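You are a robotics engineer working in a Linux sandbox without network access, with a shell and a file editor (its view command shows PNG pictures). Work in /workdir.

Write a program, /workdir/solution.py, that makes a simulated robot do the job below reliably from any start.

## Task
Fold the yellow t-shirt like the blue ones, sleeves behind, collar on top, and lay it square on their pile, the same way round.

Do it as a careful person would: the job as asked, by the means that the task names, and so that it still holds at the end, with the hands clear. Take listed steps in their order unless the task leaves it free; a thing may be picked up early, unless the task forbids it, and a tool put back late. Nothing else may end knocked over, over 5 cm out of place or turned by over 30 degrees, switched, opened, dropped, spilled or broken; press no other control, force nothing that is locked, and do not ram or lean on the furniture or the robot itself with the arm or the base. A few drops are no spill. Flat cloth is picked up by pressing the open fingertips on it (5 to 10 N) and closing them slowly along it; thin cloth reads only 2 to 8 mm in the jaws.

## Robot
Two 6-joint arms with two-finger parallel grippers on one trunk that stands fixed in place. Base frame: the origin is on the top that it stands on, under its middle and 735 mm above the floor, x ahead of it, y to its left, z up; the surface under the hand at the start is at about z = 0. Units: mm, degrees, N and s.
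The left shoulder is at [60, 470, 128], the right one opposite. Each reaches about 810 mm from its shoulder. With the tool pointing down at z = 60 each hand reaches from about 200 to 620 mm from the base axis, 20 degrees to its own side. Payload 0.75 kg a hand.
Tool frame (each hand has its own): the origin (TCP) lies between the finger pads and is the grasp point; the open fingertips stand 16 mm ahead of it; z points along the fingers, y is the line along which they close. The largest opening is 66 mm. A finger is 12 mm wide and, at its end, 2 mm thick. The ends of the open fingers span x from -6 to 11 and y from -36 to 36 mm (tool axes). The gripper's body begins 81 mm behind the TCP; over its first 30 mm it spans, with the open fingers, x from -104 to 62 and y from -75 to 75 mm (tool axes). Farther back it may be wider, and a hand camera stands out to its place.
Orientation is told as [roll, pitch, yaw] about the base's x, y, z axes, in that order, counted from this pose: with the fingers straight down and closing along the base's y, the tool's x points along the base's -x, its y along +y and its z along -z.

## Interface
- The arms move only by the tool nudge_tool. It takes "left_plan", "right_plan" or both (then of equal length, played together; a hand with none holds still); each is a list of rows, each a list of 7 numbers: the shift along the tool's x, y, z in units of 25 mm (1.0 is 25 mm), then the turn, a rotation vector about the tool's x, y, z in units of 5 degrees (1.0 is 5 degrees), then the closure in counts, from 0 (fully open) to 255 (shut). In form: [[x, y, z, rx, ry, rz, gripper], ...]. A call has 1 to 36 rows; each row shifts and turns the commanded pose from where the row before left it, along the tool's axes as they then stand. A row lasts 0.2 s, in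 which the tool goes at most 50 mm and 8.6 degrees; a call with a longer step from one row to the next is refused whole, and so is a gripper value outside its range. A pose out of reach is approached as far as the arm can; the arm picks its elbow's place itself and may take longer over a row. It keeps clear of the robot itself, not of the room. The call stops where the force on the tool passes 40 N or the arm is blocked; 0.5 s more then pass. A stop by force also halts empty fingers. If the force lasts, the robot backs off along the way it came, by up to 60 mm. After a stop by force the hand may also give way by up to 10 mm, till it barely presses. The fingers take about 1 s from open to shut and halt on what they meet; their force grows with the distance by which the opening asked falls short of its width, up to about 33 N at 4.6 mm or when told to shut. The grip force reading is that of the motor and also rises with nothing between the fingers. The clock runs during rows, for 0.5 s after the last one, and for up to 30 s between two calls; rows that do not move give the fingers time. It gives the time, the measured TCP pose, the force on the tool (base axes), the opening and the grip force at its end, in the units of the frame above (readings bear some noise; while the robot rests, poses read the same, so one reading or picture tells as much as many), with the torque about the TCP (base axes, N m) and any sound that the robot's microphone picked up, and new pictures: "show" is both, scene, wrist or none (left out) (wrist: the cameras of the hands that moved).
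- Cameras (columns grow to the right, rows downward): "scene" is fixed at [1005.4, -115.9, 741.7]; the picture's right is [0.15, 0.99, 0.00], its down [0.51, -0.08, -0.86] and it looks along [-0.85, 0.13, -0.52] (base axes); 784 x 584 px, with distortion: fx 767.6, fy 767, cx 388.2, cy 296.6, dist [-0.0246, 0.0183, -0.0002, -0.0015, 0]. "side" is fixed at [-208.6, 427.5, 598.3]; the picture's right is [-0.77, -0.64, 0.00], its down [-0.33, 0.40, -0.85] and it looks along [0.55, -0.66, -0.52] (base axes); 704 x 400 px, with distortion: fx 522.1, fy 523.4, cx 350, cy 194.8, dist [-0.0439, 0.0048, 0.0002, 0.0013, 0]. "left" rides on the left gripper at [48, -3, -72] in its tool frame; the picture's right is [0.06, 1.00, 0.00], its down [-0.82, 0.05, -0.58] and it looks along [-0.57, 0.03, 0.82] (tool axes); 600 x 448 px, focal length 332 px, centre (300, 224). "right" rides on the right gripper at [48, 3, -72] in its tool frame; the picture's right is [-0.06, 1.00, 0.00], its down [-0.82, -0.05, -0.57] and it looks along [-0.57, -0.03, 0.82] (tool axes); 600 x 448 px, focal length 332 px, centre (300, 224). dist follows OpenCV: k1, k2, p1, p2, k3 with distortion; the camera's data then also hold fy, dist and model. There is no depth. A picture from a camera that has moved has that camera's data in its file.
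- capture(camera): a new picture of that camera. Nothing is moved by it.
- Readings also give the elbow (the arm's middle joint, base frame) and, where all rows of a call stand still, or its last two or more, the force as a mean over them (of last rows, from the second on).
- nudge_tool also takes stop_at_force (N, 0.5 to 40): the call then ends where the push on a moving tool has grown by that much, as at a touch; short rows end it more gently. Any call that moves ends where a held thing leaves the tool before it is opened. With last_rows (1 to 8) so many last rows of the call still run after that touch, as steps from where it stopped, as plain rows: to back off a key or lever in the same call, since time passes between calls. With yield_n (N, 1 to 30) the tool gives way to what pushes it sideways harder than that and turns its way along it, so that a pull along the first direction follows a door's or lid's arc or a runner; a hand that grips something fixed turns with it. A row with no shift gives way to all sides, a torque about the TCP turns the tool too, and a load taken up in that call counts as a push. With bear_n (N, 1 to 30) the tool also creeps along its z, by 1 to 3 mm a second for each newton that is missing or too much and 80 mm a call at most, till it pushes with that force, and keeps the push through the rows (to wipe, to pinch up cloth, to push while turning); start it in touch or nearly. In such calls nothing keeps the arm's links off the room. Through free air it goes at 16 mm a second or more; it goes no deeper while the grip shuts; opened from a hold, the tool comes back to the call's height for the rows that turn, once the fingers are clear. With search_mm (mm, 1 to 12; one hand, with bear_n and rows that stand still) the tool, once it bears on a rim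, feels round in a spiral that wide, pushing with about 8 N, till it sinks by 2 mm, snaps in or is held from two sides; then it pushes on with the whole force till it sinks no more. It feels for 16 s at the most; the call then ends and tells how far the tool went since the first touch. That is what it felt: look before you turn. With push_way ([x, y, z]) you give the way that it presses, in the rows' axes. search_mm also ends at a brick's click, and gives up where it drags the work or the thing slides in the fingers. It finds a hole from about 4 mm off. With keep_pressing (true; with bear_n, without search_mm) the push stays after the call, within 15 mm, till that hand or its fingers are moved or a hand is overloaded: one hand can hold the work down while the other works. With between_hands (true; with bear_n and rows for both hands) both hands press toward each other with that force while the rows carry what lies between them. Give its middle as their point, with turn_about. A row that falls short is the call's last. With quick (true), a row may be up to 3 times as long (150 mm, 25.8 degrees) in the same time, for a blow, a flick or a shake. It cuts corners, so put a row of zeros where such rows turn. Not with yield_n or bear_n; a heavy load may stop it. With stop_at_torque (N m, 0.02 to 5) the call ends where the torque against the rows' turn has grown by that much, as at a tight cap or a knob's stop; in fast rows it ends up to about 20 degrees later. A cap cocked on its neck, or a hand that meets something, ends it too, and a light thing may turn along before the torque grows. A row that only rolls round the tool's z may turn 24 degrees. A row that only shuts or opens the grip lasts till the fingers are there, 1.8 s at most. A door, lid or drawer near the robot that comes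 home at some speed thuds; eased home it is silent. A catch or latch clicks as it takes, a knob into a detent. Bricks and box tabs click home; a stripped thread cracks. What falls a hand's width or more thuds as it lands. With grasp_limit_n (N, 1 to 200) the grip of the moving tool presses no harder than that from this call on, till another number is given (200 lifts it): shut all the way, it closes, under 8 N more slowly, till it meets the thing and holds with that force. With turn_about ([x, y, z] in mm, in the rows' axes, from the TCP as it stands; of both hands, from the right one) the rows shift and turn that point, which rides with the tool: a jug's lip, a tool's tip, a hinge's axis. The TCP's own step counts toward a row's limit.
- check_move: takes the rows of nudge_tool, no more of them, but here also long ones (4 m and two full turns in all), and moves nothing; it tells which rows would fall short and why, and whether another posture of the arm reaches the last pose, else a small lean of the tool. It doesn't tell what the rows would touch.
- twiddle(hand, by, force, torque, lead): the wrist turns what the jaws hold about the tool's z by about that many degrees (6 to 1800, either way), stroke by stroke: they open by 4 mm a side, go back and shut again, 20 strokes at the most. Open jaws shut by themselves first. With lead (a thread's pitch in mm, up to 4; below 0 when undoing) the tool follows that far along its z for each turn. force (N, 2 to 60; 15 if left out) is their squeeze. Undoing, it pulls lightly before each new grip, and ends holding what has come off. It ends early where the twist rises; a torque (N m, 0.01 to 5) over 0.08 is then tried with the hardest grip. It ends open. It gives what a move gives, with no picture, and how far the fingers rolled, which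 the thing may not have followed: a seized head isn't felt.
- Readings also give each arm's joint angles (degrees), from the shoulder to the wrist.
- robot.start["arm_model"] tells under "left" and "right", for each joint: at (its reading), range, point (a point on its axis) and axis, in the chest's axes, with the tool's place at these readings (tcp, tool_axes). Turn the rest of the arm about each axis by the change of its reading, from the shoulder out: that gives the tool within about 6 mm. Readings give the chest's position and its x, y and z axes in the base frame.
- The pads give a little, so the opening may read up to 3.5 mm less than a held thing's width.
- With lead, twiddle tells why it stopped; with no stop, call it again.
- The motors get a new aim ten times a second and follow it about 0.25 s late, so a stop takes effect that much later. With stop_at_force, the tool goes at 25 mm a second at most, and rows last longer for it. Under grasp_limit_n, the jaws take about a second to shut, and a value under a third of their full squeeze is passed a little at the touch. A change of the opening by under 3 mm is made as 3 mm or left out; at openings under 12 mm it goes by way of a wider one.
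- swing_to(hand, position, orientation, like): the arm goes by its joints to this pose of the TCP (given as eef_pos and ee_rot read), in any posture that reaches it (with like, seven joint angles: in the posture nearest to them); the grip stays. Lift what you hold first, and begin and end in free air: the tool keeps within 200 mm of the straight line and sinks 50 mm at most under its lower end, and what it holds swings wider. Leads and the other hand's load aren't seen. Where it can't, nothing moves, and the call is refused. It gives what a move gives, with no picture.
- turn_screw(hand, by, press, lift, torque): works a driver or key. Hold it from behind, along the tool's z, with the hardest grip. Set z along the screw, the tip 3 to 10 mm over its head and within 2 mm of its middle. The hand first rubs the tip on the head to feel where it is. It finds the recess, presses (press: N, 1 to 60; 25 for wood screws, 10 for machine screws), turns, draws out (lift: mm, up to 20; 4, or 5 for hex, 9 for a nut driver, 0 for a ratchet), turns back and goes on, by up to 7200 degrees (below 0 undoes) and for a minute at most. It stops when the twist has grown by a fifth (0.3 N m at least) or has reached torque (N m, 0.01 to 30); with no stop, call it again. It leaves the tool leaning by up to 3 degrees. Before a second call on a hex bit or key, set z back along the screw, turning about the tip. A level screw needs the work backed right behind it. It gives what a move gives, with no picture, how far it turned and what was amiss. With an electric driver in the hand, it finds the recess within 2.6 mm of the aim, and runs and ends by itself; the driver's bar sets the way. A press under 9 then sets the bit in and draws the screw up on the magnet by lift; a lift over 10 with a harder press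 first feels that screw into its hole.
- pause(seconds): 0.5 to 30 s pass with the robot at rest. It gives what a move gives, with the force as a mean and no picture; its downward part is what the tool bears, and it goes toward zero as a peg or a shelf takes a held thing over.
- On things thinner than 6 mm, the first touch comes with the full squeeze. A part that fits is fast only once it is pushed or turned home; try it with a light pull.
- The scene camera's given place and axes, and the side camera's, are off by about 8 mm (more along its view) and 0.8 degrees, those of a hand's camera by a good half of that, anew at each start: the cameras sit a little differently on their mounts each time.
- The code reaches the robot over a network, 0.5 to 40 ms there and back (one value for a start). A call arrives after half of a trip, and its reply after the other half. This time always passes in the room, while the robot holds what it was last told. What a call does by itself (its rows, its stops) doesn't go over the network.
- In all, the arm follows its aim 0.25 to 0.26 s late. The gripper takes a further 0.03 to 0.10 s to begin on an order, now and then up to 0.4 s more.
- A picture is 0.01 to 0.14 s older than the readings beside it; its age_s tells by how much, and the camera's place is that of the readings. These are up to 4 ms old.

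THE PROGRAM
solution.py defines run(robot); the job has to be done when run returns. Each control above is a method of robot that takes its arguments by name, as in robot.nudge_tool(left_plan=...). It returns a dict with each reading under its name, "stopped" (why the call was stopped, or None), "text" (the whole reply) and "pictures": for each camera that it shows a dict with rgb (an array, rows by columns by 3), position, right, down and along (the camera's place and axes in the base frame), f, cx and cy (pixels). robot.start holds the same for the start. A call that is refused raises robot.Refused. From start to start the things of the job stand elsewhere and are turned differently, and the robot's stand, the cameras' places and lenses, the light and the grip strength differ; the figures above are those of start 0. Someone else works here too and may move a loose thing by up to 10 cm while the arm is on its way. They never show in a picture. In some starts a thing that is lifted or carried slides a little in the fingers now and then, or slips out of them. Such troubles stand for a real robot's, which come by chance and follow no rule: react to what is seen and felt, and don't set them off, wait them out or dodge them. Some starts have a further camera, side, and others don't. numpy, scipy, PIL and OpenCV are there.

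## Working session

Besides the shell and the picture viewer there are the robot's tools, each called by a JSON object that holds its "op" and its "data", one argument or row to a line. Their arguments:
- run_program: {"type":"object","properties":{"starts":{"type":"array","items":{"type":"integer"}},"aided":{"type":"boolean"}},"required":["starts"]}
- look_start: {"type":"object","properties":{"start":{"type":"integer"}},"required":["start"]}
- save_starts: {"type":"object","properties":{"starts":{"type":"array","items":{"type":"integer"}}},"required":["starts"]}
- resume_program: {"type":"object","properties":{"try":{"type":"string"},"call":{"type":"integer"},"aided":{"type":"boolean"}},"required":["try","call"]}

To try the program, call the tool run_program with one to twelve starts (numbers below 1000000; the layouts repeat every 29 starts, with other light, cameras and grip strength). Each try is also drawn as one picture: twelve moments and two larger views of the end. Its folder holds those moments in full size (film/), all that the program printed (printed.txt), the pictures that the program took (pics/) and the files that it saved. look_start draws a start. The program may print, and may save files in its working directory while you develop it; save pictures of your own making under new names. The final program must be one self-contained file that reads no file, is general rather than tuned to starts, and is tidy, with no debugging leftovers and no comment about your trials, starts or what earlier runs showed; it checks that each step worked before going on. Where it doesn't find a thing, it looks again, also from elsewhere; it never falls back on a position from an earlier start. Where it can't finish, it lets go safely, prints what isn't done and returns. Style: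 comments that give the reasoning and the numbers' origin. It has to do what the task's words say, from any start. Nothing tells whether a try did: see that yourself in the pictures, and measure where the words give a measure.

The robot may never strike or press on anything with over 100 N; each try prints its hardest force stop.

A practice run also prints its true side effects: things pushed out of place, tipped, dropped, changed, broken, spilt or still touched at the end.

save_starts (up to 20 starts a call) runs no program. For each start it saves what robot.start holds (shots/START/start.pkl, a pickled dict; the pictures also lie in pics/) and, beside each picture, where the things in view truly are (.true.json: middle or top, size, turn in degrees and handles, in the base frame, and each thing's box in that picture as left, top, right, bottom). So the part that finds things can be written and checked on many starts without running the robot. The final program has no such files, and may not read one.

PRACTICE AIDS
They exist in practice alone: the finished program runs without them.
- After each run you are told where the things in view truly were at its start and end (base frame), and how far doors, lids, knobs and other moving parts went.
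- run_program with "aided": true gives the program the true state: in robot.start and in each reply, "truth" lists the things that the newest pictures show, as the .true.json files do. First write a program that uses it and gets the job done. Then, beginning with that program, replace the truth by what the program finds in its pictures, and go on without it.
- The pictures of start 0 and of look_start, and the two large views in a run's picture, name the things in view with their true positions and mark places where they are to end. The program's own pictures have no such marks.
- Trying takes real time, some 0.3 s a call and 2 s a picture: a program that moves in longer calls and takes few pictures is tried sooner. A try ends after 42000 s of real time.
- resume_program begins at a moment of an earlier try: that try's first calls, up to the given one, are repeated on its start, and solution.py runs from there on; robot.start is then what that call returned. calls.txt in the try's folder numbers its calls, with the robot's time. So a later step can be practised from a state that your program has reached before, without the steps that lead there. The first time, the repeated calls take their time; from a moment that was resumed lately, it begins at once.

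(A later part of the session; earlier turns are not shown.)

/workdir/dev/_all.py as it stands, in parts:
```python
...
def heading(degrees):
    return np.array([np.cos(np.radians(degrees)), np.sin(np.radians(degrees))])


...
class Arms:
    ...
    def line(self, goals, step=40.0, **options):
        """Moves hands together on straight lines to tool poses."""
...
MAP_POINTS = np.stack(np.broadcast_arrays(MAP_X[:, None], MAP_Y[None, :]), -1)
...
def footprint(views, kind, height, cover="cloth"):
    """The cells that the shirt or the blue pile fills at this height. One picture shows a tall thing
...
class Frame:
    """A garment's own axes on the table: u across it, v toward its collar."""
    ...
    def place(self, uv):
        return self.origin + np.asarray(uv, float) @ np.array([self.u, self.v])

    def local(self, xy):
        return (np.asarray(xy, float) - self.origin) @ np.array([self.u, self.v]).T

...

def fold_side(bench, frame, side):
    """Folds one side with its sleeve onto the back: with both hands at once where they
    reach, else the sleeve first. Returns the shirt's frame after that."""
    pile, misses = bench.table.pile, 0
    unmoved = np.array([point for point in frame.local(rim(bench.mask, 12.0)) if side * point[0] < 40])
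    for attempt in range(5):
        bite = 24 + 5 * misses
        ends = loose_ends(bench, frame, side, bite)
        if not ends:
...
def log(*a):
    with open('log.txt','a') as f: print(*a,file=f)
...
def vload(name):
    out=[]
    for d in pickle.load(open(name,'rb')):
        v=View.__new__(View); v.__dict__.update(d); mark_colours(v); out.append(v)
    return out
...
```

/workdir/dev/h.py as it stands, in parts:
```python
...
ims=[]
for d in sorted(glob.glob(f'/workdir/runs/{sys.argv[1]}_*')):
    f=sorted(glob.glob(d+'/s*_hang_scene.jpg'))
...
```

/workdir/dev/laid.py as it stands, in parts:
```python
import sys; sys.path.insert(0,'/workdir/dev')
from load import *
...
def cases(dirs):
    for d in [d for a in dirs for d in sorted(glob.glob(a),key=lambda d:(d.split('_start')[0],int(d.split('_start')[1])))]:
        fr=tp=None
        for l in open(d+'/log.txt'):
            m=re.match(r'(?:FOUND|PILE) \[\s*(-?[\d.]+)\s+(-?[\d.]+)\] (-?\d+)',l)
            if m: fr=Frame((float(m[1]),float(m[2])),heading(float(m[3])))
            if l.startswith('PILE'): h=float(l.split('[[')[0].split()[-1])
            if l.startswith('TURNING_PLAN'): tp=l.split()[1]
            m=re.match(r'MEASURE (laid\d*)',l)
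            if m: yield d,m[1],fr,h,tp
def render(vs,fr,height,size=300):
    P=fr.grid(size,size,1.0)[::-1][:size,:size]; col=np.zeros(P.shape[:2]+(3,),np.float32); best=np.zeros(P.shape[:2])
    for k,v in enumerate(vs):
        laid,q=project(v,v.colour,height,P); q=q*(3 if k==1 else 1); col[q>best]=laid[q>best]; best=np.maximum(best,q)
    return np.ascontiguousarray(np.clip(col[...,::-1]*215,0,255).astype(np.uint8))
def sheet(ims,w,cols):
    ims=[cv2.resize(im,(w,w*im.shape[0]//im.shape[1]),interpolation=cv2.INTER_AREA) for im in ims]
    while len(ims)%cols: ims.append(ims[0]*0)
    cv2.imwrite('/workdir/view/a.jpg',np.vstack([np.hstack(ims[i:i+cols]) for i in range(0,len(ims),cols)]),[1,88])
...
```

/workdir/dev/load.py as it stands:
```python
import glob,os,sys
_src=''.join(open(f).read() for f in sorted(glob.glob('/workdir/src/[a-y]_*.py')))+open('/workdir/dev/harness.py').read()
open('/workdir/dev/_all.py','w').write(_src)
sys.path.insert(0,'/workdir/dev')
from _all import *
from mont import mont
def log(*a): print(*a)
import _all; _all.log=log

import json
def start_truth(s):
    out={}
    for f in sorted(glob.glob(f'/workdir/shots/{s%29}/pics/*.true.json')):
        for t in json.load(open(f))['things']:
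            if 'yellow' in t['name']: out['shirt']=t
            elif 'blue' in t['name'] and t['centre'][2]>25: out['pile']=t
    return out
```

View /workdir/view/a.jpg

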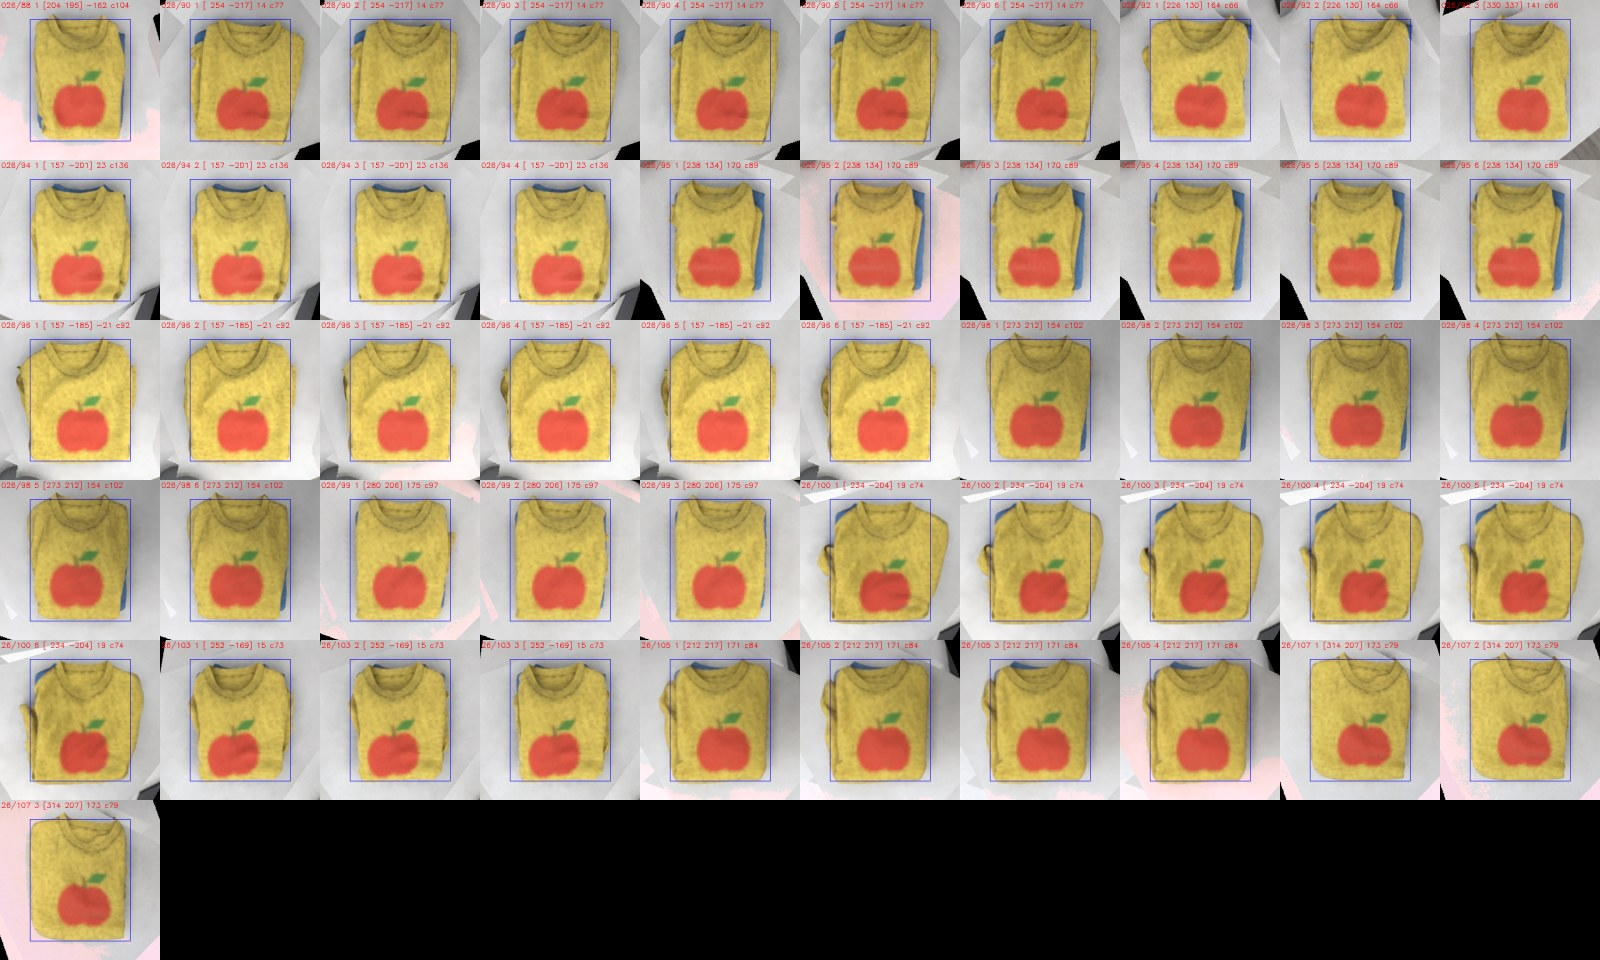

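```bash
cd /workdir && cat > dev/strips.py <<'E'
import sys; sys.path.insert(0,'/workdir/dev')
from laid import *
# strips.py RUN hem shoulder: edge of the strip minus the intended crease
ims=[]; cr=lambda v:94+np.interp(v,[0,395],[float(sys.argv[2]),float(sys.argv[3])]); V=np.array([25,110,200,290,365])
for d in sorted(glob.glob(f'runs/{sys.argv[1]}_*'),key=lambda d:int(d.split('start')[1])):
    L=open(d+'/log.txt').read().split('\nLOOK ')[1:]; k=[i for i,p in enumerate(L) if p.split()[1]=='fold_side']
    if not k: continue
    a=k[0]; b=a
    while b+1 in k: b+=1
    def fr(p): m=re.search(r'FIT_FLAT \[\s*(-?[\d.]+)\s+(-?[\d.]+)\] (-?\d+)',p); return Frame((float(m[1]),float(m[2])),heading(float(m[3])))
    F=fr(L[a-1]); view=lambda i:vload(glob.glob(f'{d}/v_{i+1:02d}_*')[0])
    def edges(vs): P=F.local(MAP_POINTS[footprint(vs,'shirt',4.)]); return [np.array([np.max(s*P[abs(P[:,1]-v)<3,0],initial=0) for v in V]) for s in(-1,1)]
    v0,v1=view(a-1),view(b); e=edges(v1); e1=edges(view(a))[0]
    print(d[-3:].strip('t'),'A' if F.v[0]>0 else 'B','first',np.int32(e1-cr(V)),'end',*[np.int32(x-cr(V)) for x in e],'shift',F.local(fr(L[a]).place((0,200)))[0].round(),*[' '.join(re.findall(r'[lr] w[\d.]+',(re.findall('PINCH.*',p) or [''])[0])).replace(' w','')+';' for p in L[a-1:b]])
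    for vs in(v0,v1):
        im=render(vs[:1]+vs[:1]*0+vs[1:],Frame(F.place((0,215)),F.v),6.,500)
        for s in(-1,1): cv2.line(im,(int(250+s*cr(0)),465),(int(250+s*cr(395)),70),(255,0,0),1)
        ims.append(im if vs is v0 else im[:,125:375])
    ims[-2:]=[cv2.putText(np.hstack(ims[-2:]),d[-3:],(4,30),0,1,(0,0,255),2)]
sheet(ims,400,4)
E
python3 dev/strips.py 026 -17 -6
```

```text
88 A first [-11 -13 -16 -15 -15] end [ 0 -3 -4  0  0] [-11 -14 -18 -32 -38] shift 3.0 r1.8 l2.4; l2.1 r4.2;
90 B first [-23 -13 -14 -19 -14] end [-19 -10  -6  -3   3] [ 10  12   4  -9 -20] shift 8.0 l3.0 r2.4; l3.2; l2.3;
92 A first [ -9 -12 -21 -33 -40] end [ 18   9  -5 -13 -14] [-30 -11  -2   7  10] shift 8.0 r2.4 l3.3; l3.0 r2.7;
94 B first [-26 -14 -10 -10  -9] end [-19 -15 -16 -15 -14] [ 23   8  -1  -9 -17] shift 3.0 l6.5 r2.5; l3.2; l1.5;
95 A first [-12 -15 -17 -24 -31] end [  1  -7 -17 -24 -28] [-14 -14  -8 -12 -13] shift 6.0 r3.0 l3.2; l2.5 r3.7;
96 B first [-7 -1 -4 -5 -6] end [ 0  3 -2 -3 -4] [-2 15 13  4  7] shift 7.0 l1.8 r2.2; l2.4; l4.2;
98 A first [-23 -16 -12 -12  -4] end [-9 -8 -4 -2  7] [-17 -11 -10  -7   0] shift 5.0 r4.2 l2.6; r1.9 l2.6;
99 A first [-26 -23 -29 -41 -50] end [-18 -17 -23 -17 -14] [ -2   0  -1 -10 -21] shift 19.0 r2.3 l2.8; l25.1 r25.3; l3.0 r3.9;
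100 B first [-10  -2  -3  -5  -8] end [-15  -3   3   6   5] [ 10  13   3  -5 -16] shift 3.0 l2.6 r2.3; l2.9; l2.5;
103 B first [-74 -44 -22  -5   4] end [-49 -26  -5  12  20] [ 22  14  -5 -40 -52] shift 24.0 r2.5 l4.5; l2.2 r2.5;
105 A first [-46 -38 -28 -21 -18] end [-22 -26 -19 -13 -18] [-16  -5  -4 -10 -16] shift 6.0 r3.0 l3.8; l2.5 r4.0;
107 A first [-11  -7  -8 -10 -20] end [ 0  4  5  2 -2] [-7 -8 -8 -6 -3] shift 4.0 r2.2 l4.0; l2.5 r2.5;
```

View /workdir/view/a.jpg

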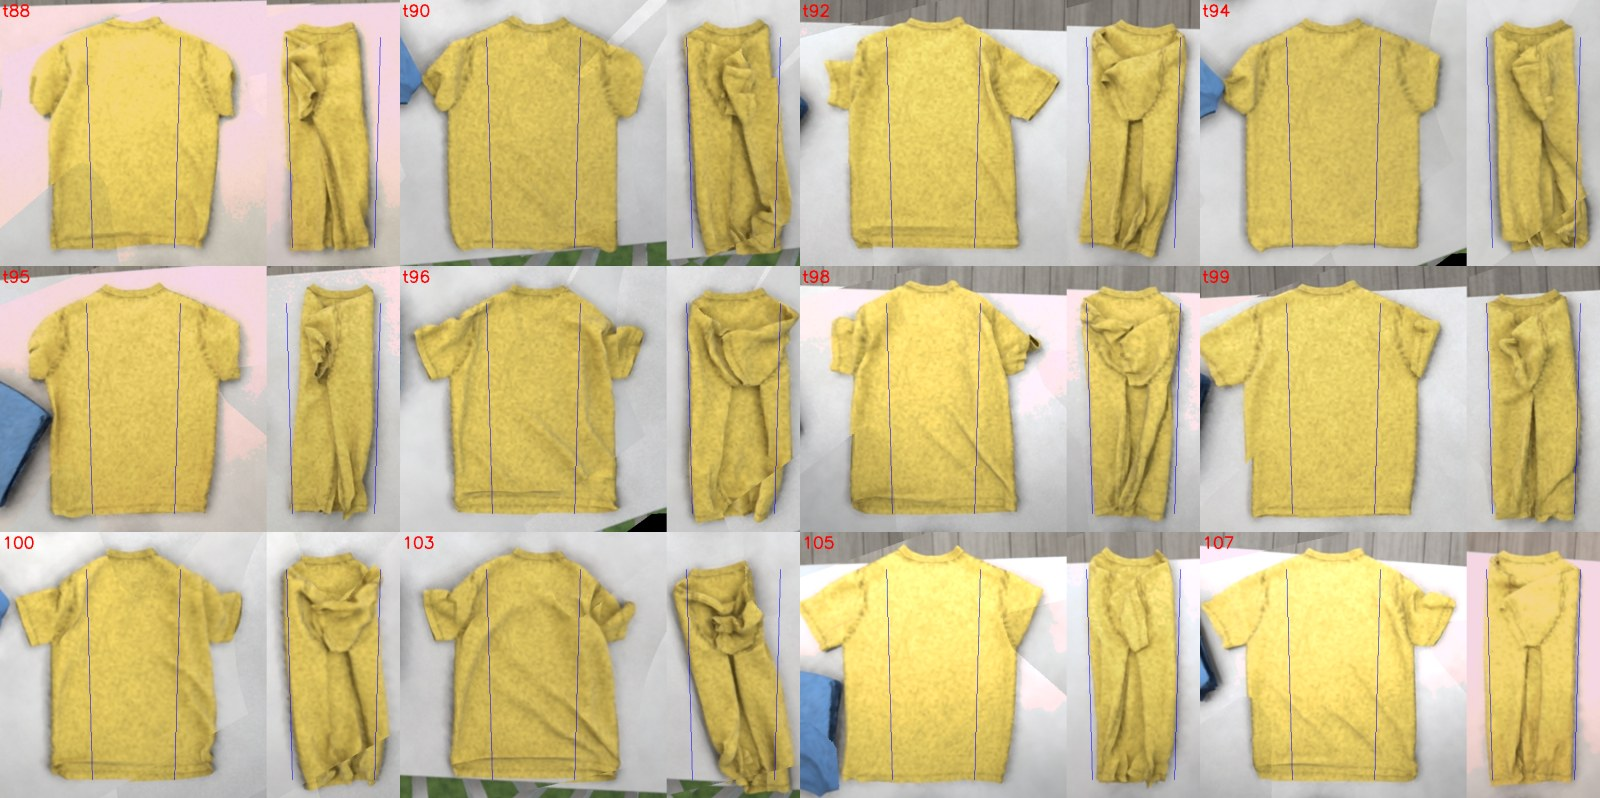

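```bash
cd /workdir && wc -l src/*.py && cat src/f_fold.py
```

```text
  330 src/a_arm.py
  268 src/b_see.py
  111 src/c_move.py
  288 src/d_grip.py
  307 src/e_spread.py
  139 src/f_fold.py
  188 src/g_pile.py
  165 src/h_run.py
 1796 total


# ------------------------------------------------------------------ folding

def arch(start, end, closing, z_end):
    """Stops that turn pinched cloth over from start to end, along a low arch that keeps it just
    slack. Toward the end the fingers point back at the fold, so that the flap lies flat."""
    way, reach = unit(end - start), np.linalg.norm(end - start) / 2
    back = -35 * heading(closing) @ way
    stops = [stop(start + way * reach * along, z_end + 0.8 * reach * up, closing, back * share, EASY)
             for along, up, share in ((0.45, 0.65, 0), (1.0, 1.0, 0.2), (1.55, 0.65, 0.8))]
    return stops + withdrawal(end, z_end, closing, back, 12 * way)


def crease(pile, v):
    """How far from the middle a side is folded: less than half the pile's width, since the packet widens by
    some 20 mm when it is turned over, and least at the hem, where a narrow flap would spring open."""
    return pile.width / 2 + np.interp(v, [0, SHOULDERS], CREASES)


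CREASES, PART, CARRY, DRAG, PAUSE = [-17, -6], 5, 35, 25, True


def loose_ends(bench, frame, side, bite):
    """Where to pinch the sleeve and the hem's corner of one side, as far as they lie beyond the
    crease, and where each of these points would lie if the shirt were quite flat."""
    outline, inward = frame.local(bench.outline), np.array([side * (bite - 10) / 2, 0])
    beyond = side * outline[:, 0] - crease(bench.table.pile, outline[:, 1])
    upper, lower, ends = outline[:, 1] > ARMPIT - 40, outline[:, 1] < 90, []
    if beyond[upper].max() > 22:
        # While the shirt hangs by its hem, the shoulders roll under and draw the sleeves in.
        end, seen = sleeve_end(outline, side), sleeve_end(frame.local(rim(bench.mask)), side)
        rolled_under = short_of(side * seen[0], CUFF[0] - 4) * (side * seen[0] > BODY_WIDTH / 2 - 10)
        ends.append((end, end + [side * rolled_under, (CUFF[1] - seen[1]) / 2]))
    if beyond[lower].max() > 22:
        v = outline[np.argmax(outline @ [side, -1.2]), 1] + 18
        ends.append([(side * np.max(side * outline[np.abs(outline[:, 1] - v) < 6, 0]), v)] * 2)
    return [np.array(pair) - inward for pair in ends]


def fold_side(bench, frame, side):
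    """Folds one side with its sleeve onto the back: with both hands at once where they
    reach, else the sleeve first. Returns the shirt's frame after that."""
    pile, misses = bench.table.pile, 0
    unmoved = np.array([point for point in frame.local(rim(bench.mask, 12.0)) if side * point[0] < 40])
    for attempt in range(5):
        bite = 24 + 5 * misses
        ends = loose_ends(bench, frame, side, bite)
        if not ends:
            break
        ways, closing = [], bearing(frame.u)
        for end, (u, v) in ends:
            # What is rolled under is first drawn out, or it would stay as a pleat on the chest.
            start, out, goal = frame.place([end, 0.25 * end + 0.75 * np.array([u, v]), (2 * side * crease(pile, v) - u, v)])
            ways.append(approach(start, closing) + [stop(out, 16, closing, 0, FIRM)] + arch(out, goal, closing, 14))
        plan = bench.plan(ways)
        if plan.cost > AWKWARD and len(ways) > 1:
            plan = bench.plan(ways[:1])
        try:
            bench.pinch(plan, bite + 10)
            bench.lay_down(plan)
        except Trouble:
            bench.let_go()
            misses += 1
        bench.look()
        starts = [[*frame.place((u, BODY_LENGTH / 2 + v)), bearing(frame.v)]
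                  for u, v in ((0, 0), (60, 0), (-60, 0), (0, 60), (0, -60))]
        frame, miss = fit_flat(bench.mask, starts, unmoved)
        if miss > 20:
            raise Trouble("the shirt got rumpled while a side was folded")
    return frame


def until_done(bench, act, done, failure, height):
    """Acts and looks until the step is seen to be done. After a trouble the next pinch takes more cloth."""
    for bite in (24, 30, 36):
        try:
            act(bite)
        except Trouble:
            bench.let_go()
        bench.look(height)
        if done():
            return
    raise Trouble(failure)


def fold_in_half(bench, forward):
    """Carries the hem up to the collar. The front of the chest stays on the table and so stays smooth."""
    pile = bench.table.pile

    def act(bite):
        strip = Block(bench.mask, forward)
        frame, closing = strip.frame, bearing(strip.frame.v)
        grips, opening = edge_grips(strip.lower_corners(), frame.origin, bite)
        # The fold comes midway between the hem's two places, and that is to be a pile's length from the top.
        end = min(2 * (strip.reach[3] - pile.length - 3) + strip.reach[1], strip.reach[3] - 22)
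        # A corner that its side fold has dragged inward is drawn out again, by 20 mm at most.
        out = np.abs(frame.local([xy for xy, _ in grips])[:, 0])
        goals = np.clip(crease(pile, 0) - 20, out + 2, out + 20) * [-1, 1]
        for inset in (0, 20, 40):       # close to the pole, the hands reach only some way in from the hem
            plan = bench.plan([approach(xy + inset * frame.v, closing)
                               + arch(xy + inset * frame.v, frame.place((u, end - inset)), closing, 22)
                               for u, (xy, _) in zip(goals, grips)], 35.0)
            if plan.cost < IMPOSSIBLE:
                break
        bench.pinch(plan, opening)
        bench.lay_down(plan)

    def folded():
        return Block(bench.mask, forward).length < BODY_LENGTH - 60

    check_size(bench, forward, BODY_LENGTH - 10, "the sides are not folded straight")
    until_done(bench, act, folded, "the hem could not be picked up", 12.0)
    check_size(bench, forward, pile.length, "the shirt did not fold in half")


def check_size(bench, forward, length, failure):
    """Gives up on a fold that later steps cannot make neat any more."""
    block, pile = Block(bench.mask, forward), bench.table.pile
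    if not -70 < block.width - pile.width < 15 or abs(block.length - length) > 32 or block.reach[[0, 2]].sum() > pile.width + 50:
        raise Trouble(failure)


def turning_plan(bench, forward, bite):
    """A plan that lifts the packet by the corners of its fold and lays it face up on the pile."""
    pile, packet = bench.table.pile, Block(bench.mask, forward)
    frame, depth = packet.frame, packet.reach[[1, 3]].sum()
    grips, _ = edge_grips(packet.lower_corners(), frame.origin, bite)
    # The hands part by 10 mm, since a slack fold sags and draws its corners in.
    half, closing = np.linalg.norm(grips[0][0] - grips[1][0]) / 2 + PART, bearing(frame.v)
    # The fold comes to lie 23 mm beyond the fingertips.
    spot = Frame(pile.frame.place((0, 23 - (pile.length + depth) / 4)), pile.frame.v)
    # The sleeves may slip out below. If they brushed the pile on the way, the two halves would splay.
    high, ways = pile.top + depth + CARRY, []
    for side, (xy, _) in zip((-1, 1), grips):
        ways.append(approach(xy, closing, 2) + [stop(xy + 45 * frame.v, 100, closing, 0, EASY),
                                                stop(xy + 0.7 * depth * frame.v, high, closing)]
                    + laying_stops(spot, -side * half, depth, DRAG, closing, pile.top, 22))
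    return bench.plan(ways, 30.0)
```

```bash
cd /workdir && cat src/d_grip.py src/h_run.py
```

```text
# ----------------------------------------------------------- fingertip paths

SHUT = 255
# How closely a stop's pitch and its closing direction are kept.
LOOSE, EASY, FIRM, LEVEL, EXACT = (0.3, 0.3), (1, 1), (4, 4), (100, 12), (100, 100)


def stop(xy, z, closing, pitch=0.0, firmness=LOOSE, lean=0.0):
    """A point on a path of the fingertips. The fingers close along the compass bearing closing; with
    a pitch they also point that way, by so many degrees from straight down, with a lean to its left."""
    return np.array([xy[0], xy[1], z, closing, pitch, lean, *np.log(firmness)])


def stop_axes(point):
    return turn(Z, point[3] - 90) @ turn(X, point[4]) @ turn(Y, point[5]) @ FINGERS_DOWN


# How the tool may depart from a stop's axes to reach it: lean (about the closing direction,
# which keeps both tips level), pitch and closing direction, each with the hand either way round.
TILTS = (-70, -57, -45, -34, -24, -15, -7, 0, 7, 15, 24, 34, 45, 57, 70)
DEPARTURES = np.array(list(itertools.product(TILTS, TILTS, (-45, -22, 0, 22, 45))), float)
DEPARTURE_AXES = [turn(Z, DEPARTURES[:, 2] + flip) @ turn(Y, DEPARTURES[:, 0]) @ turn(X, DEPARTURES[:, 1])
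                  for flip in (0, 180)]
AWKWARD, IMPOSSIBLE = 300.0, 1000.0       # costs of a plan
FENCE_OUT, FENCE_UP = 70.0, 300.0


def short_of(value, wanted):
    return np.maximum(wanted - value, 0)


def postures(hand, point, table, other_arm):
    """The best joint angles that bring the fingertips to a stop, and their costs."""
    found = []
    for departure in DEPARTURE_AXES:
        axes = stop_axes(point) @ departure
        q = inverse(hand, point[:3] - TIP * axes[..., 2], axes)
        cost = (DEPARTURES / 30) ** 2 @ [0.6 + abs(point[5]) / 5, *np.exp(point[6:])]
        # Pitched more, one open fingertip stands so high that the cloth slides through under it.
        cost += IMPOSSIBLE * (np.abs(DEPARTURES[:, 1]) > 7) * (point[6] > np.log(LEVEL[0] / 2))
        # Near a straight elbow the joints' friction reads as tens of newtons and stops the arm.
        cost += (short_of(q[:, 2], 55) / 12) ** 2 + (short_of(slack(q), 12) / 6) ** 2 + IMPOSSIBLE * (slack(q) < 3)
        best = np.argsort(cost)[:160]
        found.append((q[best], cost[best]))
    q, cost = (np.concatenate(column) for column in zip(*found))
    fingertips, balls = np.split(arm_balls(hand, q)[:, :-5], [1], axis=1)
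    room, over_table = gap(balls, np.vstack([table.balls, other_arm])), (balls[..., 2] - balls[..., 3]).min(1)
    room = np.minimum(room, gap(fingertips, FIXED_BALLS) - 8)
    # Furniture or a railing may stand close by, so low down the arm stays over the table.
    fenced = np.maximum(table.inside(balls[..., :2]) + FENCE_OUT, balls[..., 2] - FENCE_UP) - balls[..., 3]
    room = np.minimum(room, fenced.min(1))
    cost += (short_of(room, 35) / 10) ** 2 + (short_of(over_table, 12) / 6) ** 2
    return q, cost + IMPOSSIBLE * ((room < 5) | (over_table < 0))


def cheapest_path(hand, points, table, other_arm, start):
    """One posture for each point, chosen for the whole path at once (dynamic programming),
    so that no wrist joint runs into its end with the cloth in the hand."""
    stages = [postures(hand, point, table, balls) for point, balls in zip(points, other_arm)]
    if start is not None:
        stages[0] = start[None], np.zeros(1)
    total, back = stages[0][1], []
    for (before, _), (q, cost) in zip(stages, stages[1:]):
        change = (before ** 2).sum(1)[:, None] + (q ** 2).sum(1) - 2 * before @ q.T
        ways = total[:, None] + change / 20 ** 2 + IMPOSSIBLE * (change > 75 ** 2)
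        back.append(ways.argmin(0))
        total = ways.min(0) + cost
    chosen = [total.argmin()]
    for pointers in back[::-1]:
        chosen.append(pointers[chosen[-1]])
    return np.array([q[i] for (q, _), i in zip(stages, chosen[::-1])]), total.min()


def tip_of(hand, q):
    p, axes = forward(hand, q)
    return p + TIP * axes[..., 2]


class Plan:
    """Joint paths that take one or both hands' fingertips through lists of stops, together.
    A hand without stops is taken to rest. start: the joint angles at the first stops, if given."""

    def __init__(self, stops, table, start=None, spacing=40.0):
        self.stops = {hand: np.array(way) for hand, way in stops.items()}
        lengths = np.max([np.linalg.norm(np.diff(way[:, :5] * [1, 1, 1, 2, 2], axis=0), axis=1)
                          for way in self.stops.values()], axis=0)
        self.marks = np.r_[0, np.cumsum(np.maximum(np.ceil(lengths / spacing), 1))].astype(int)
        points = {hand: np.stack([np.interp(np.arange(self.marks[-1] + 1), self.marks, column) for column in way.T], 1)
                  for hand, way in self.stops.items()}
        self.cost = np.inf
        for order in itertools.permutations(stops):
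            other = OTHER[order[0]]
            # The hand that is planned first leaves room for an upright other hand.
            others = [np.array([[*(p[:3] + UP * up), 40] for up in (50, 110, 180)]) for p in points[other]] \
                if other in stops else [arm_balls(other, REST_POSE)] * (self.marks[-1] + 1)
            paths, costs = {}, {}
            # If the second hand then finds no room, the first one gives way in a second round.
            for again in range(len(order)):
                if not again or IMPOSSIBLE <= costs[order[1]] and costs[order[0]] < IMPOSSIBLE:
                    for hand in order:
                        paths[hand], costs[hand] = cheapest_path(hand, points[hand], table, others, start and start[hand])
                        others = arm_balls(hand, paths[hand])
            if sum(costs.values()) < self.cost:
                self.paths, self.cost = paths, sum(costs.values())
        self.done = 0

    def follow(self, arms, upto=-1, **options):
        """Moves on to the stop of that number. If cloth slips or a row falls a little short, the
        call ends early; the move then goes on from there, and the next look shows what came of it."""
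        end = self.marks[upto]
        for _ in range(4):
            ahead = {hand: path[min(self.done + 1, end):end + 1] for hand, path in self.paths.items()}
            if arms.play(ahead, **options):
                self.done = end
                return
            if arms.met_something():
                break
            misses = np.max([np.linalg.norm(tip_of(hand, path[self.done:end + 1]) - tip_of(hand, arms.joints(hand)), axis=1)
                             for hand, path in self.paths.items()], axis=0)
            self.done += misses.argmin()
            if self.done == end and misses[-1] < 15:
                return
        raise Trouble("a hand could not follow its path")

    def retreat(self, arms, upto):
        """Goes back the way it came, which is known to be free."""
        arms.play({hand: path[self.marks[upto]:self.done + 1][::-1] for hand, path in self.paths.items()})
        self.done = self.marks[upto]

    def settle(self, arms, within=2.5):
        """Friction leaves the hands some mm short after a move; up to two more take that out."""
        goals = {hand: path[self.done] for hand, path in self.paths.items()}
        for _ in range(2):
            if max(np.linalg.norm(tip_of(h, q) - tip_of(h, arms.joints(h))) for h, q in goals.items()) > within:
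                arms.play({hand: [q] for hand, q in goals.items()})


# ---------------------------------------------------------------- gripping

def closure_for(opening):
    return int(round(255 * (1 - opening / 66.0)))


HOVER = 110.0
PINCHED = 3       # the number of the stop at which a plan that begins with approach() has the cloth


def approach(xy, closing, z=0.0):
    """The stops down to a pinch, with both fingertips level."""
    return [stop(xy, z + up, closing, 0, firmness)
            for up, firmness in ((HOVER, FIRM), (35, LEVEL), (14, LEVEL), (3, LEVEL))]


def withdrawal(xy, z, closing, pitch, away):
    """The stops at which cloth is let go and the fingers are drawn off it, by away (mm in x and y)
    as far as there is room for that."""
    away = away * np.clip((free_room(xy + away) - 45) / 30, 0, 1)
    return [stop(xy, z, closing, pitch, FIRM), stop(xy + away, z + 35, closing, pitch, EASY),
            stop(xy + away, z + HOVER - 10, closing, pitch * 0.6)]


LET_GO = -3       # the number of the stop at which a plan that ends with withdrawal() lets go
EMPTY = 1.0       # mm; shut fingers read less with nothing in them, and about 2 or more with cloth


class Bench:
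    """The robot at its table, with what it saw there last."""

    def __init__(self, robot):
        self.arms = Arms(robot)
        self.eyes = Eyes(self.arms)
        self.table = self.mask = self.outline = self.printed = self.height = None
        self.home = None        # where the pile stood before it was first pushed

    def get_ready(self):
        views = self.eyes.calibrate() + self.eyes.survey()
        close = self.eyes.inspect(Pile(views).frame)
        self.table = Table(table_limits(views[-4:]), Pile(close))

    def look(self, height=4.0, views=None):
        """Finds the shirt, whose outline lies at this height, and the pile, which may have been moved."""
        views = views or self.eyes.survey()
        if area(footprint(views, "shirt", height)) < 90 ** 2:
            views = views + self.eyes.tour_round()
        self.mask, self.height = footprint(views, "shirt", height), height
        if area(self.mask) < 90 ** 2:
            raise Trouble("the yellow shirt is not in view")
        pile = self.table.pile
        if area(footprint(views, "blue", pile.height)) > 0.9 * pile.area:
            self.find_pile(views, pile.frame.v)
        # Pinches are chosen on this outline; a fingertip comes down 10 mm outside it and needs the bare table.
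        free = self.mask & (self.table.room > 18) & (self.table.inside(MAP_POINTS) > 12)
        self.outline = rim(free if area(free) > 60 ** 2 else self.mask)
        self.printed = footprint(views, "printed", height)

    def find_pile(self, views, forward, kind="blue"):
        self.table.pile.find(views, forward, kind)
        self.table = Table(self.table.limits, self.table.pile)

    def face_up(self):
        return area(self.printed) > 35 ** 2

    def on_pile(self):
        return area(self.mask & self.table.pile.mask) > 90 ** 2

    def plan(self, ways, spacing=25.0, table=None):
        """The cheapest way to share one or two lists of stops between the hands."""
        return min((Plan(dict(zip(hands, ways)), table or self.table, spacing=spacing)
                    for hands in itertools.permutations(HANDS, len(ways))), key=lambda plan: plan.cost)

    def unlike(self, hand, xy):
        """The share of the surroundings of a place that this hand's camera sees otherwise than at
        the last look. Near the outline the cloth's thickness misleads, so that is left out."""
        view, = self.eyes.mark([self.arms.shoot(hand)])
        seen, quality = project(view, view.shirt, self.height)
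        judged = (quality > 0) & (np.linalg.norm(MAP_POINTS - xy, axis=2) < 70) & (np.abs(signed_distance(self.mask)) > 12)
        return ((seen > 0.5) != self.mask)[judged].sum() / max(judged.sum(), 500)

    def go_to_start(self, plan):
        if plan.cost >= IMPOSSIBLE:
            raise Trouble("the shirt is out of reach")
        travel(self.arms, {hand: plan.paths[hand][0] if hand in plan.paths else REST_POSE for hand in HANDS}, HOVER - 10)

    def pinch(self, plan, opening, look=True):
        """Presses the open fingertips on the cloth with 7 N, as the task says, and closes them.
        look: first makes sure that the shirt still lies as it did at the last look."""
        arms = self.arms
        self.go_to_start(plan)
        if look and max(self.unlike(hand, way[0, :2]) for hand, way in plan.stops.items()) > 0.3:
            raise Trouble("the shirt has been moved")
        ajar = {hand: closure_for(opening) for hand in plan.paths}
        plan.follow(arms, 1, closure=ajar)
        plan.follow(arms, 2)
        plan.settle(arms)
        plan.follow(arms, PINCHED)
        arms.still(ajar, 2, bear_n=7.0)
        arms.still({hand: SHUT for hand in ajar}, bear_n=7.0)
        if min(arms.width(hand) for hand in ajar) < EMPTY:
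            plan.retreat(arms, PINCHED - 1)       # on the table, the fingers would jam as they open
            arms.still({hand: closure_for(25) for hand in ajar})
            plan.retreat(arms, 0)
            raise Trouble("a pinch came up empty")

    def lay_down(self, plan, opening=22.0):
        """Goes on to the plan's end. The fingers open only a little, so that they do not sweep the cloth."""
        plan.follow(self.arms, LET_GO)
        plan.settle(self.arms, 4.0)
        self.arms.still({hand: closure_for(opening) for hand in plan.paths})
        plan.follow(self.arms)

    def let_go(self):
        """After a trouble: lowers what the hands still hold, opens them and lifts them clear."""
        arms = self.arms

        def level(hands, z):
            goals = {}
            for hand in hands:
                p, axes = arms.pose(hand)
                goal = at(p, z + (self.table.pile.height if self.table and sample(self.table.room, p[:2]) < 30 else 0))
                if slack(inverse(hand, goal, axes)) > -10:
                    goals[hand] = goal, axes
            return goals and arms.line(goals)

        shut = [hand for hand in HANDS if arms.closure[hand] == SHUT]
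        level([hand for hand in shut if arms.pose(hand)[0][2] > 120 and arms.width(hand) >= EMPTY], 80.0)
        if shut:
            arms.still({hand: closure_for(25) for hand in shut})
        level([hand for hand in HANDS if arms.pose(hand)[0][2] < HOVER], HOVER + TIP)


def tips(arms):
    return {hand: tip_of(hand, arms.joints(hand)) for hand in HANDS}


def pull_taut(arms, widest, force=5.0):
    """Draws the hands apart, in turn, until the cloth between them pulls back. Returns their distance."""
    for hand in itertools.islice(itertools.cycle(HANDS), 8):
        before = tips(arms)
        outward = unit(at(before[hand] - before[OTHER[hand]]))
        way = [float(v) for v in outward @ arms.pose(hand)[1]]
        arms.still({hand: SHUT}, 12, bear_n=force, push_way=way)
        after = tips(arms)
        apart = np.linalg.norm(after["left"] - after["right"])
        if (after[hand] - before[hand]) @ outward < 8 or apart > widest or min(map(arms.width, HANDS)) < EMPTY / 2:
            break
    return apart


# -------------------------------------------------------------- inspection

COLLAR_SEAM, COLLAR_EDGE = 56.0, 42.0       # radii of the two half circles that border the collar's rib


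def seams_and_creases(views, frame, height):
    """A top view of the packet, 1 mm a cell, in which seams and creases are dark lines, and which of its
    cells show plain cloth. It is made of the red light alone, in which the print looks like the cloth."""
    points = frame.grid(280, 300, 1.0)
    laid, quality = zip(*(project(view, np.dstack([view.colour[..., :2], view.shirt]), height, points) for view in views))
    best = np.argmax([np.mean(seen[40:-40, 40:-40] > 0) + 0.02 * seen.mean() for seen in quality])
    red, green, shirt = np.moveaxis(laid[best], -1, 0)
    plain = cv2.erode(np.uint8((shirt > 0.5) & (quality[best] > 0) & (red > green)), disc(2)) > 0
    around = cv2.GaussianBlur(red * plain, (0, 0), 7.0) / (cv2.GaussianBlur(np.float32(plain), (0, 0), 7.0) + 1e-3)
    return np.where(plain, red / (around + 0.02) - 1, 0).clip(-0.25, 0.25), plain, frame.local(points)


def find_collar(lines, uv):
    """The middle of the collar's half circles."""
    du, dv = np.meshgrid(np.arange(-70, 71.0), np.arange(-70, 71.0))
    radius, lower = np.hypot(du, dv), dv < -15

    def ring(r):
        weights = np.exp(-((radius - r) / 2.5) ** 2) * lower
        return weights / weights.sum()

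    pattern = ring((COLLAR_SEAM + COLLAR_EDGE) / 2) - (ring(COLLAR_SEAM) + ring(COLLAR_EDGE)) / 2
    match = cv2.filter2D(lines, -1, pattern, borderType=cv2.BORDER_CONSTANT)
    return uv[np.unravel_index(match.argmax(), match.shape)]


def deepest_crease(lines, where):
    """How dark the darkest straight line of 40 mm is."""
    du, dv = np.meshgrid(np.arange(-20, 21.0), np.arange(-20, 21.0))
    darkest = 0.0
    for c, s in heading(np.arange(0, 180, 15)).T:
        stroke = np.exp(-((du * s - dv * c) / 2.0) ** 2) * (np.hypot(du, dv) <= 20)
        darkest = max(darkest, -cv2.filter2D(lines * where, -1, stroke / stroke.sum()).min())
    return darkest


def silhouette(views):
    """The packet as seen from above. Taken just over the table, it includes what hangs down beside the pile."""
    return footprint(views, "shirt", 12.0, "shirt")


def faults(pile, views):
    """Measures the packet on the pile. Returns each fault as a share of what is allowed: 25 mm for
    the size and the edges and 15 mm for what sticks out are the task's figures."""
    mask, top = silhouette(views), pile.height + 34
    if area(mask & pile.mask) < 0.5 * pile.area or area(footprint(views, "printed", top)) < 35 ** 2:
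        raise Trouble("the shirt does not lie face up on the pile")
    packet = Block(mask, pile.frame.v)
    core, size = np.array([packet.width, packet.length]), np.array([pile.width, pile.length + 5])
    outline = pile.frame.local(rim(mask))
    beyond = np.array([outline.max(0), -outline.min(0)]) - size / 2
    lines, plain, uv = seams_and_creases(views, packet.frame, top)
    collar = find_collar(lines, uv)
    chest = (cv2.erode(np.uint8(plain), disc(10)) > 0) & (np.linalg.norm(uv - collar, axis=2) > COLLAR_SEAM + 10)
    blue = pile.frame.local(MAP_POINTS[footprint(views, "blue", pile.height) & (signed_distance(pile.mask) < 45)])
    return {"the collar is not in the middle": max(abs(collar[0]) / 22, abs(collar[1] - packet.reach[3]) / 35),
            "the pile has moved under the shirt": np.max(np.abs(blue) - size / 2, initial=0) / 20,
            "the shirt is not of the pile's size": np.abs([core[0] - size[0], *beyond.sum(0)]).max() / 25,
            "the shirt's edges are off the pile's": np.abs(beyond).max() / 25,
            "something sticks out": max((packet.reach[:3] - core[[0, 1, 0]] / 2).max(), beyond.max()) / 15,
            # The blue shirts, with their sloping shoulders, fill 0.9 of their rectangle.
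            "the shirt is not square": max((0.9 - packet.fill) / 0.08, abs(pile.frame.u @ packet.frame.v) / 0.15),
            # The weave alone gives 0.05, a pleat 0.15 and more.
            "the shirt is not smooth": deepest_crease(lines, chest & (np.abs(uv) < core / 2 - 12).all(2)) / 0.15}


def worst_bulge(pile, mask):
    """Of the packet's two sides, the one that bulges most: by how much, the side, where along it, and
    how far out its edge ought to be."""
    points, bulges = pile.frame.local(MAP_POINTS[mask]), []
    along = np.arange(15 - pile.length / 2, pile.length / 2 - 20, 4.0)
    for side in (-1, 1):
        out = np.array([np.max(side * points[np.abs(points[:, 1] - v) < 3, 0], initial=0) for v in along])
        edge = np.clip(np.percentile(out, 35), pile.width / 2 - 12, pile.width / 2)
        bulges.append((out.max() - edge, side, np.average(along, weights=np.exp((out - out.max()) / 3)), edge))
    return max(bulges)


def tuck_in(bench, bulge, side, v, edge):
    """Lifts what hangs over the pile's side and pushes it in under the chest, just over the pile's top.
    The fingers go 14 mm too far, since the cloth springs back."""
    pile, arms = bench.table.pile, bench.arms
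    out, beside = max(edge + bulge, pile.width / 2) + 16, pile.width / 2 + 8
    plan = bench.plan([[poke(pile.frame.place((side * u, v)), pile.top + z, bearing(-side * pile.frame.u)) for u, z in (
        (out + 10, 90), (out, 15), (out, -8), (beside, 4), (beside, TUCK), (edge - 14, TUCK), (out, 14), (out + 10, 90))]],
        25.0, Table(bench.table.limits, pile, pushing=True))
    bench.go_to_start(plan)
    plan.follow(arms, 1, closure={hand: closure_for(40) for hand in plan.paths})
    plan.follow(arms, 4, step=10.0)
    plan.settle(arms)
    plan.follow(arms, 5, step=10.0)
    plan.settle(arms)
    plan.follow(arms)


TUCK = 10


def examine(bench, allowed, tucks=0):
    """Makes sure that the shirt lies neatly on the pile, and first tucks in its sides so many times at most."""
    pile = bench.table.pile
    views = bench.eyes.inspect(pile.frame)
    shares = faults(pile, views)
    for _ in range(tucks):
        bulge = worst_bulge(pile, silhouette(views))
        if bulge[0] < 8:
            break
        tuck_in(bench, *bulge)
        views = bench.eyes.inspect(pile.frame)
        shares = faults(pile, views)
    if max(shares.values()) > allowed:
        raise Trouble(max(shares, key=shares.get))


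# ----------------------------------------------------------------- the job

# The share of each limit that the attempts may use up. The first ones leave room for the
# cameras' error of some 4 mm; later, a result at the limit is better than yet another folding.
ALLOWANCES = (0.85, 0.9, 1.0, 1.1, 1.25, 1.5)
LAST_START = 7 * 3600       # seconds; an attempt that began later might not end in the time given


def fold_and_stack(bench, allowed):
    if not bench.table:
        bench.get_ready()
    frame = open_out(bench)
    for side in (-1, 1):
        frame = fold_side(bench, frame, side)
    fold_in_half(bench, frame.v)
    stack(bench, frame.v)
    examine(bench, allowed, 5)
    if not pile_is_home(bench):
        bring_back(bench)
        examine(bench, allowed + 0.4)       # only to see that nothing has shifted


def run(robot):
    bench, began, undone = Bench(robot), time.monotonic(), []

    def succeeds(step, *arguments):
        """Runs a step. After a trouble, notes what is not done and lets go."""
        try:
            step(*arguments)
            return True
        except (Trouble, robot.Refused) as trouble:
            undone.append(str(trouble))
            with contextlib.suppress(robot.Refused):
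                bench.let_go()
            return False

    for allowed in ALLOWANCES:
        undone.clear()
        if succeeds(fold_and_stack, bench, allowed) or time.monotonic() - began > LAST_START:
            break
    if undone and not pile_is_home(bench):
        succeeds(bring_back, bench)
    succeeds(travel, bench.arms, {hand: REST_POSE for hand in HANDS})
    print("Not done: " + "; ".join(undone) if undone else "The shirt is folded and lies on the pile.")
```

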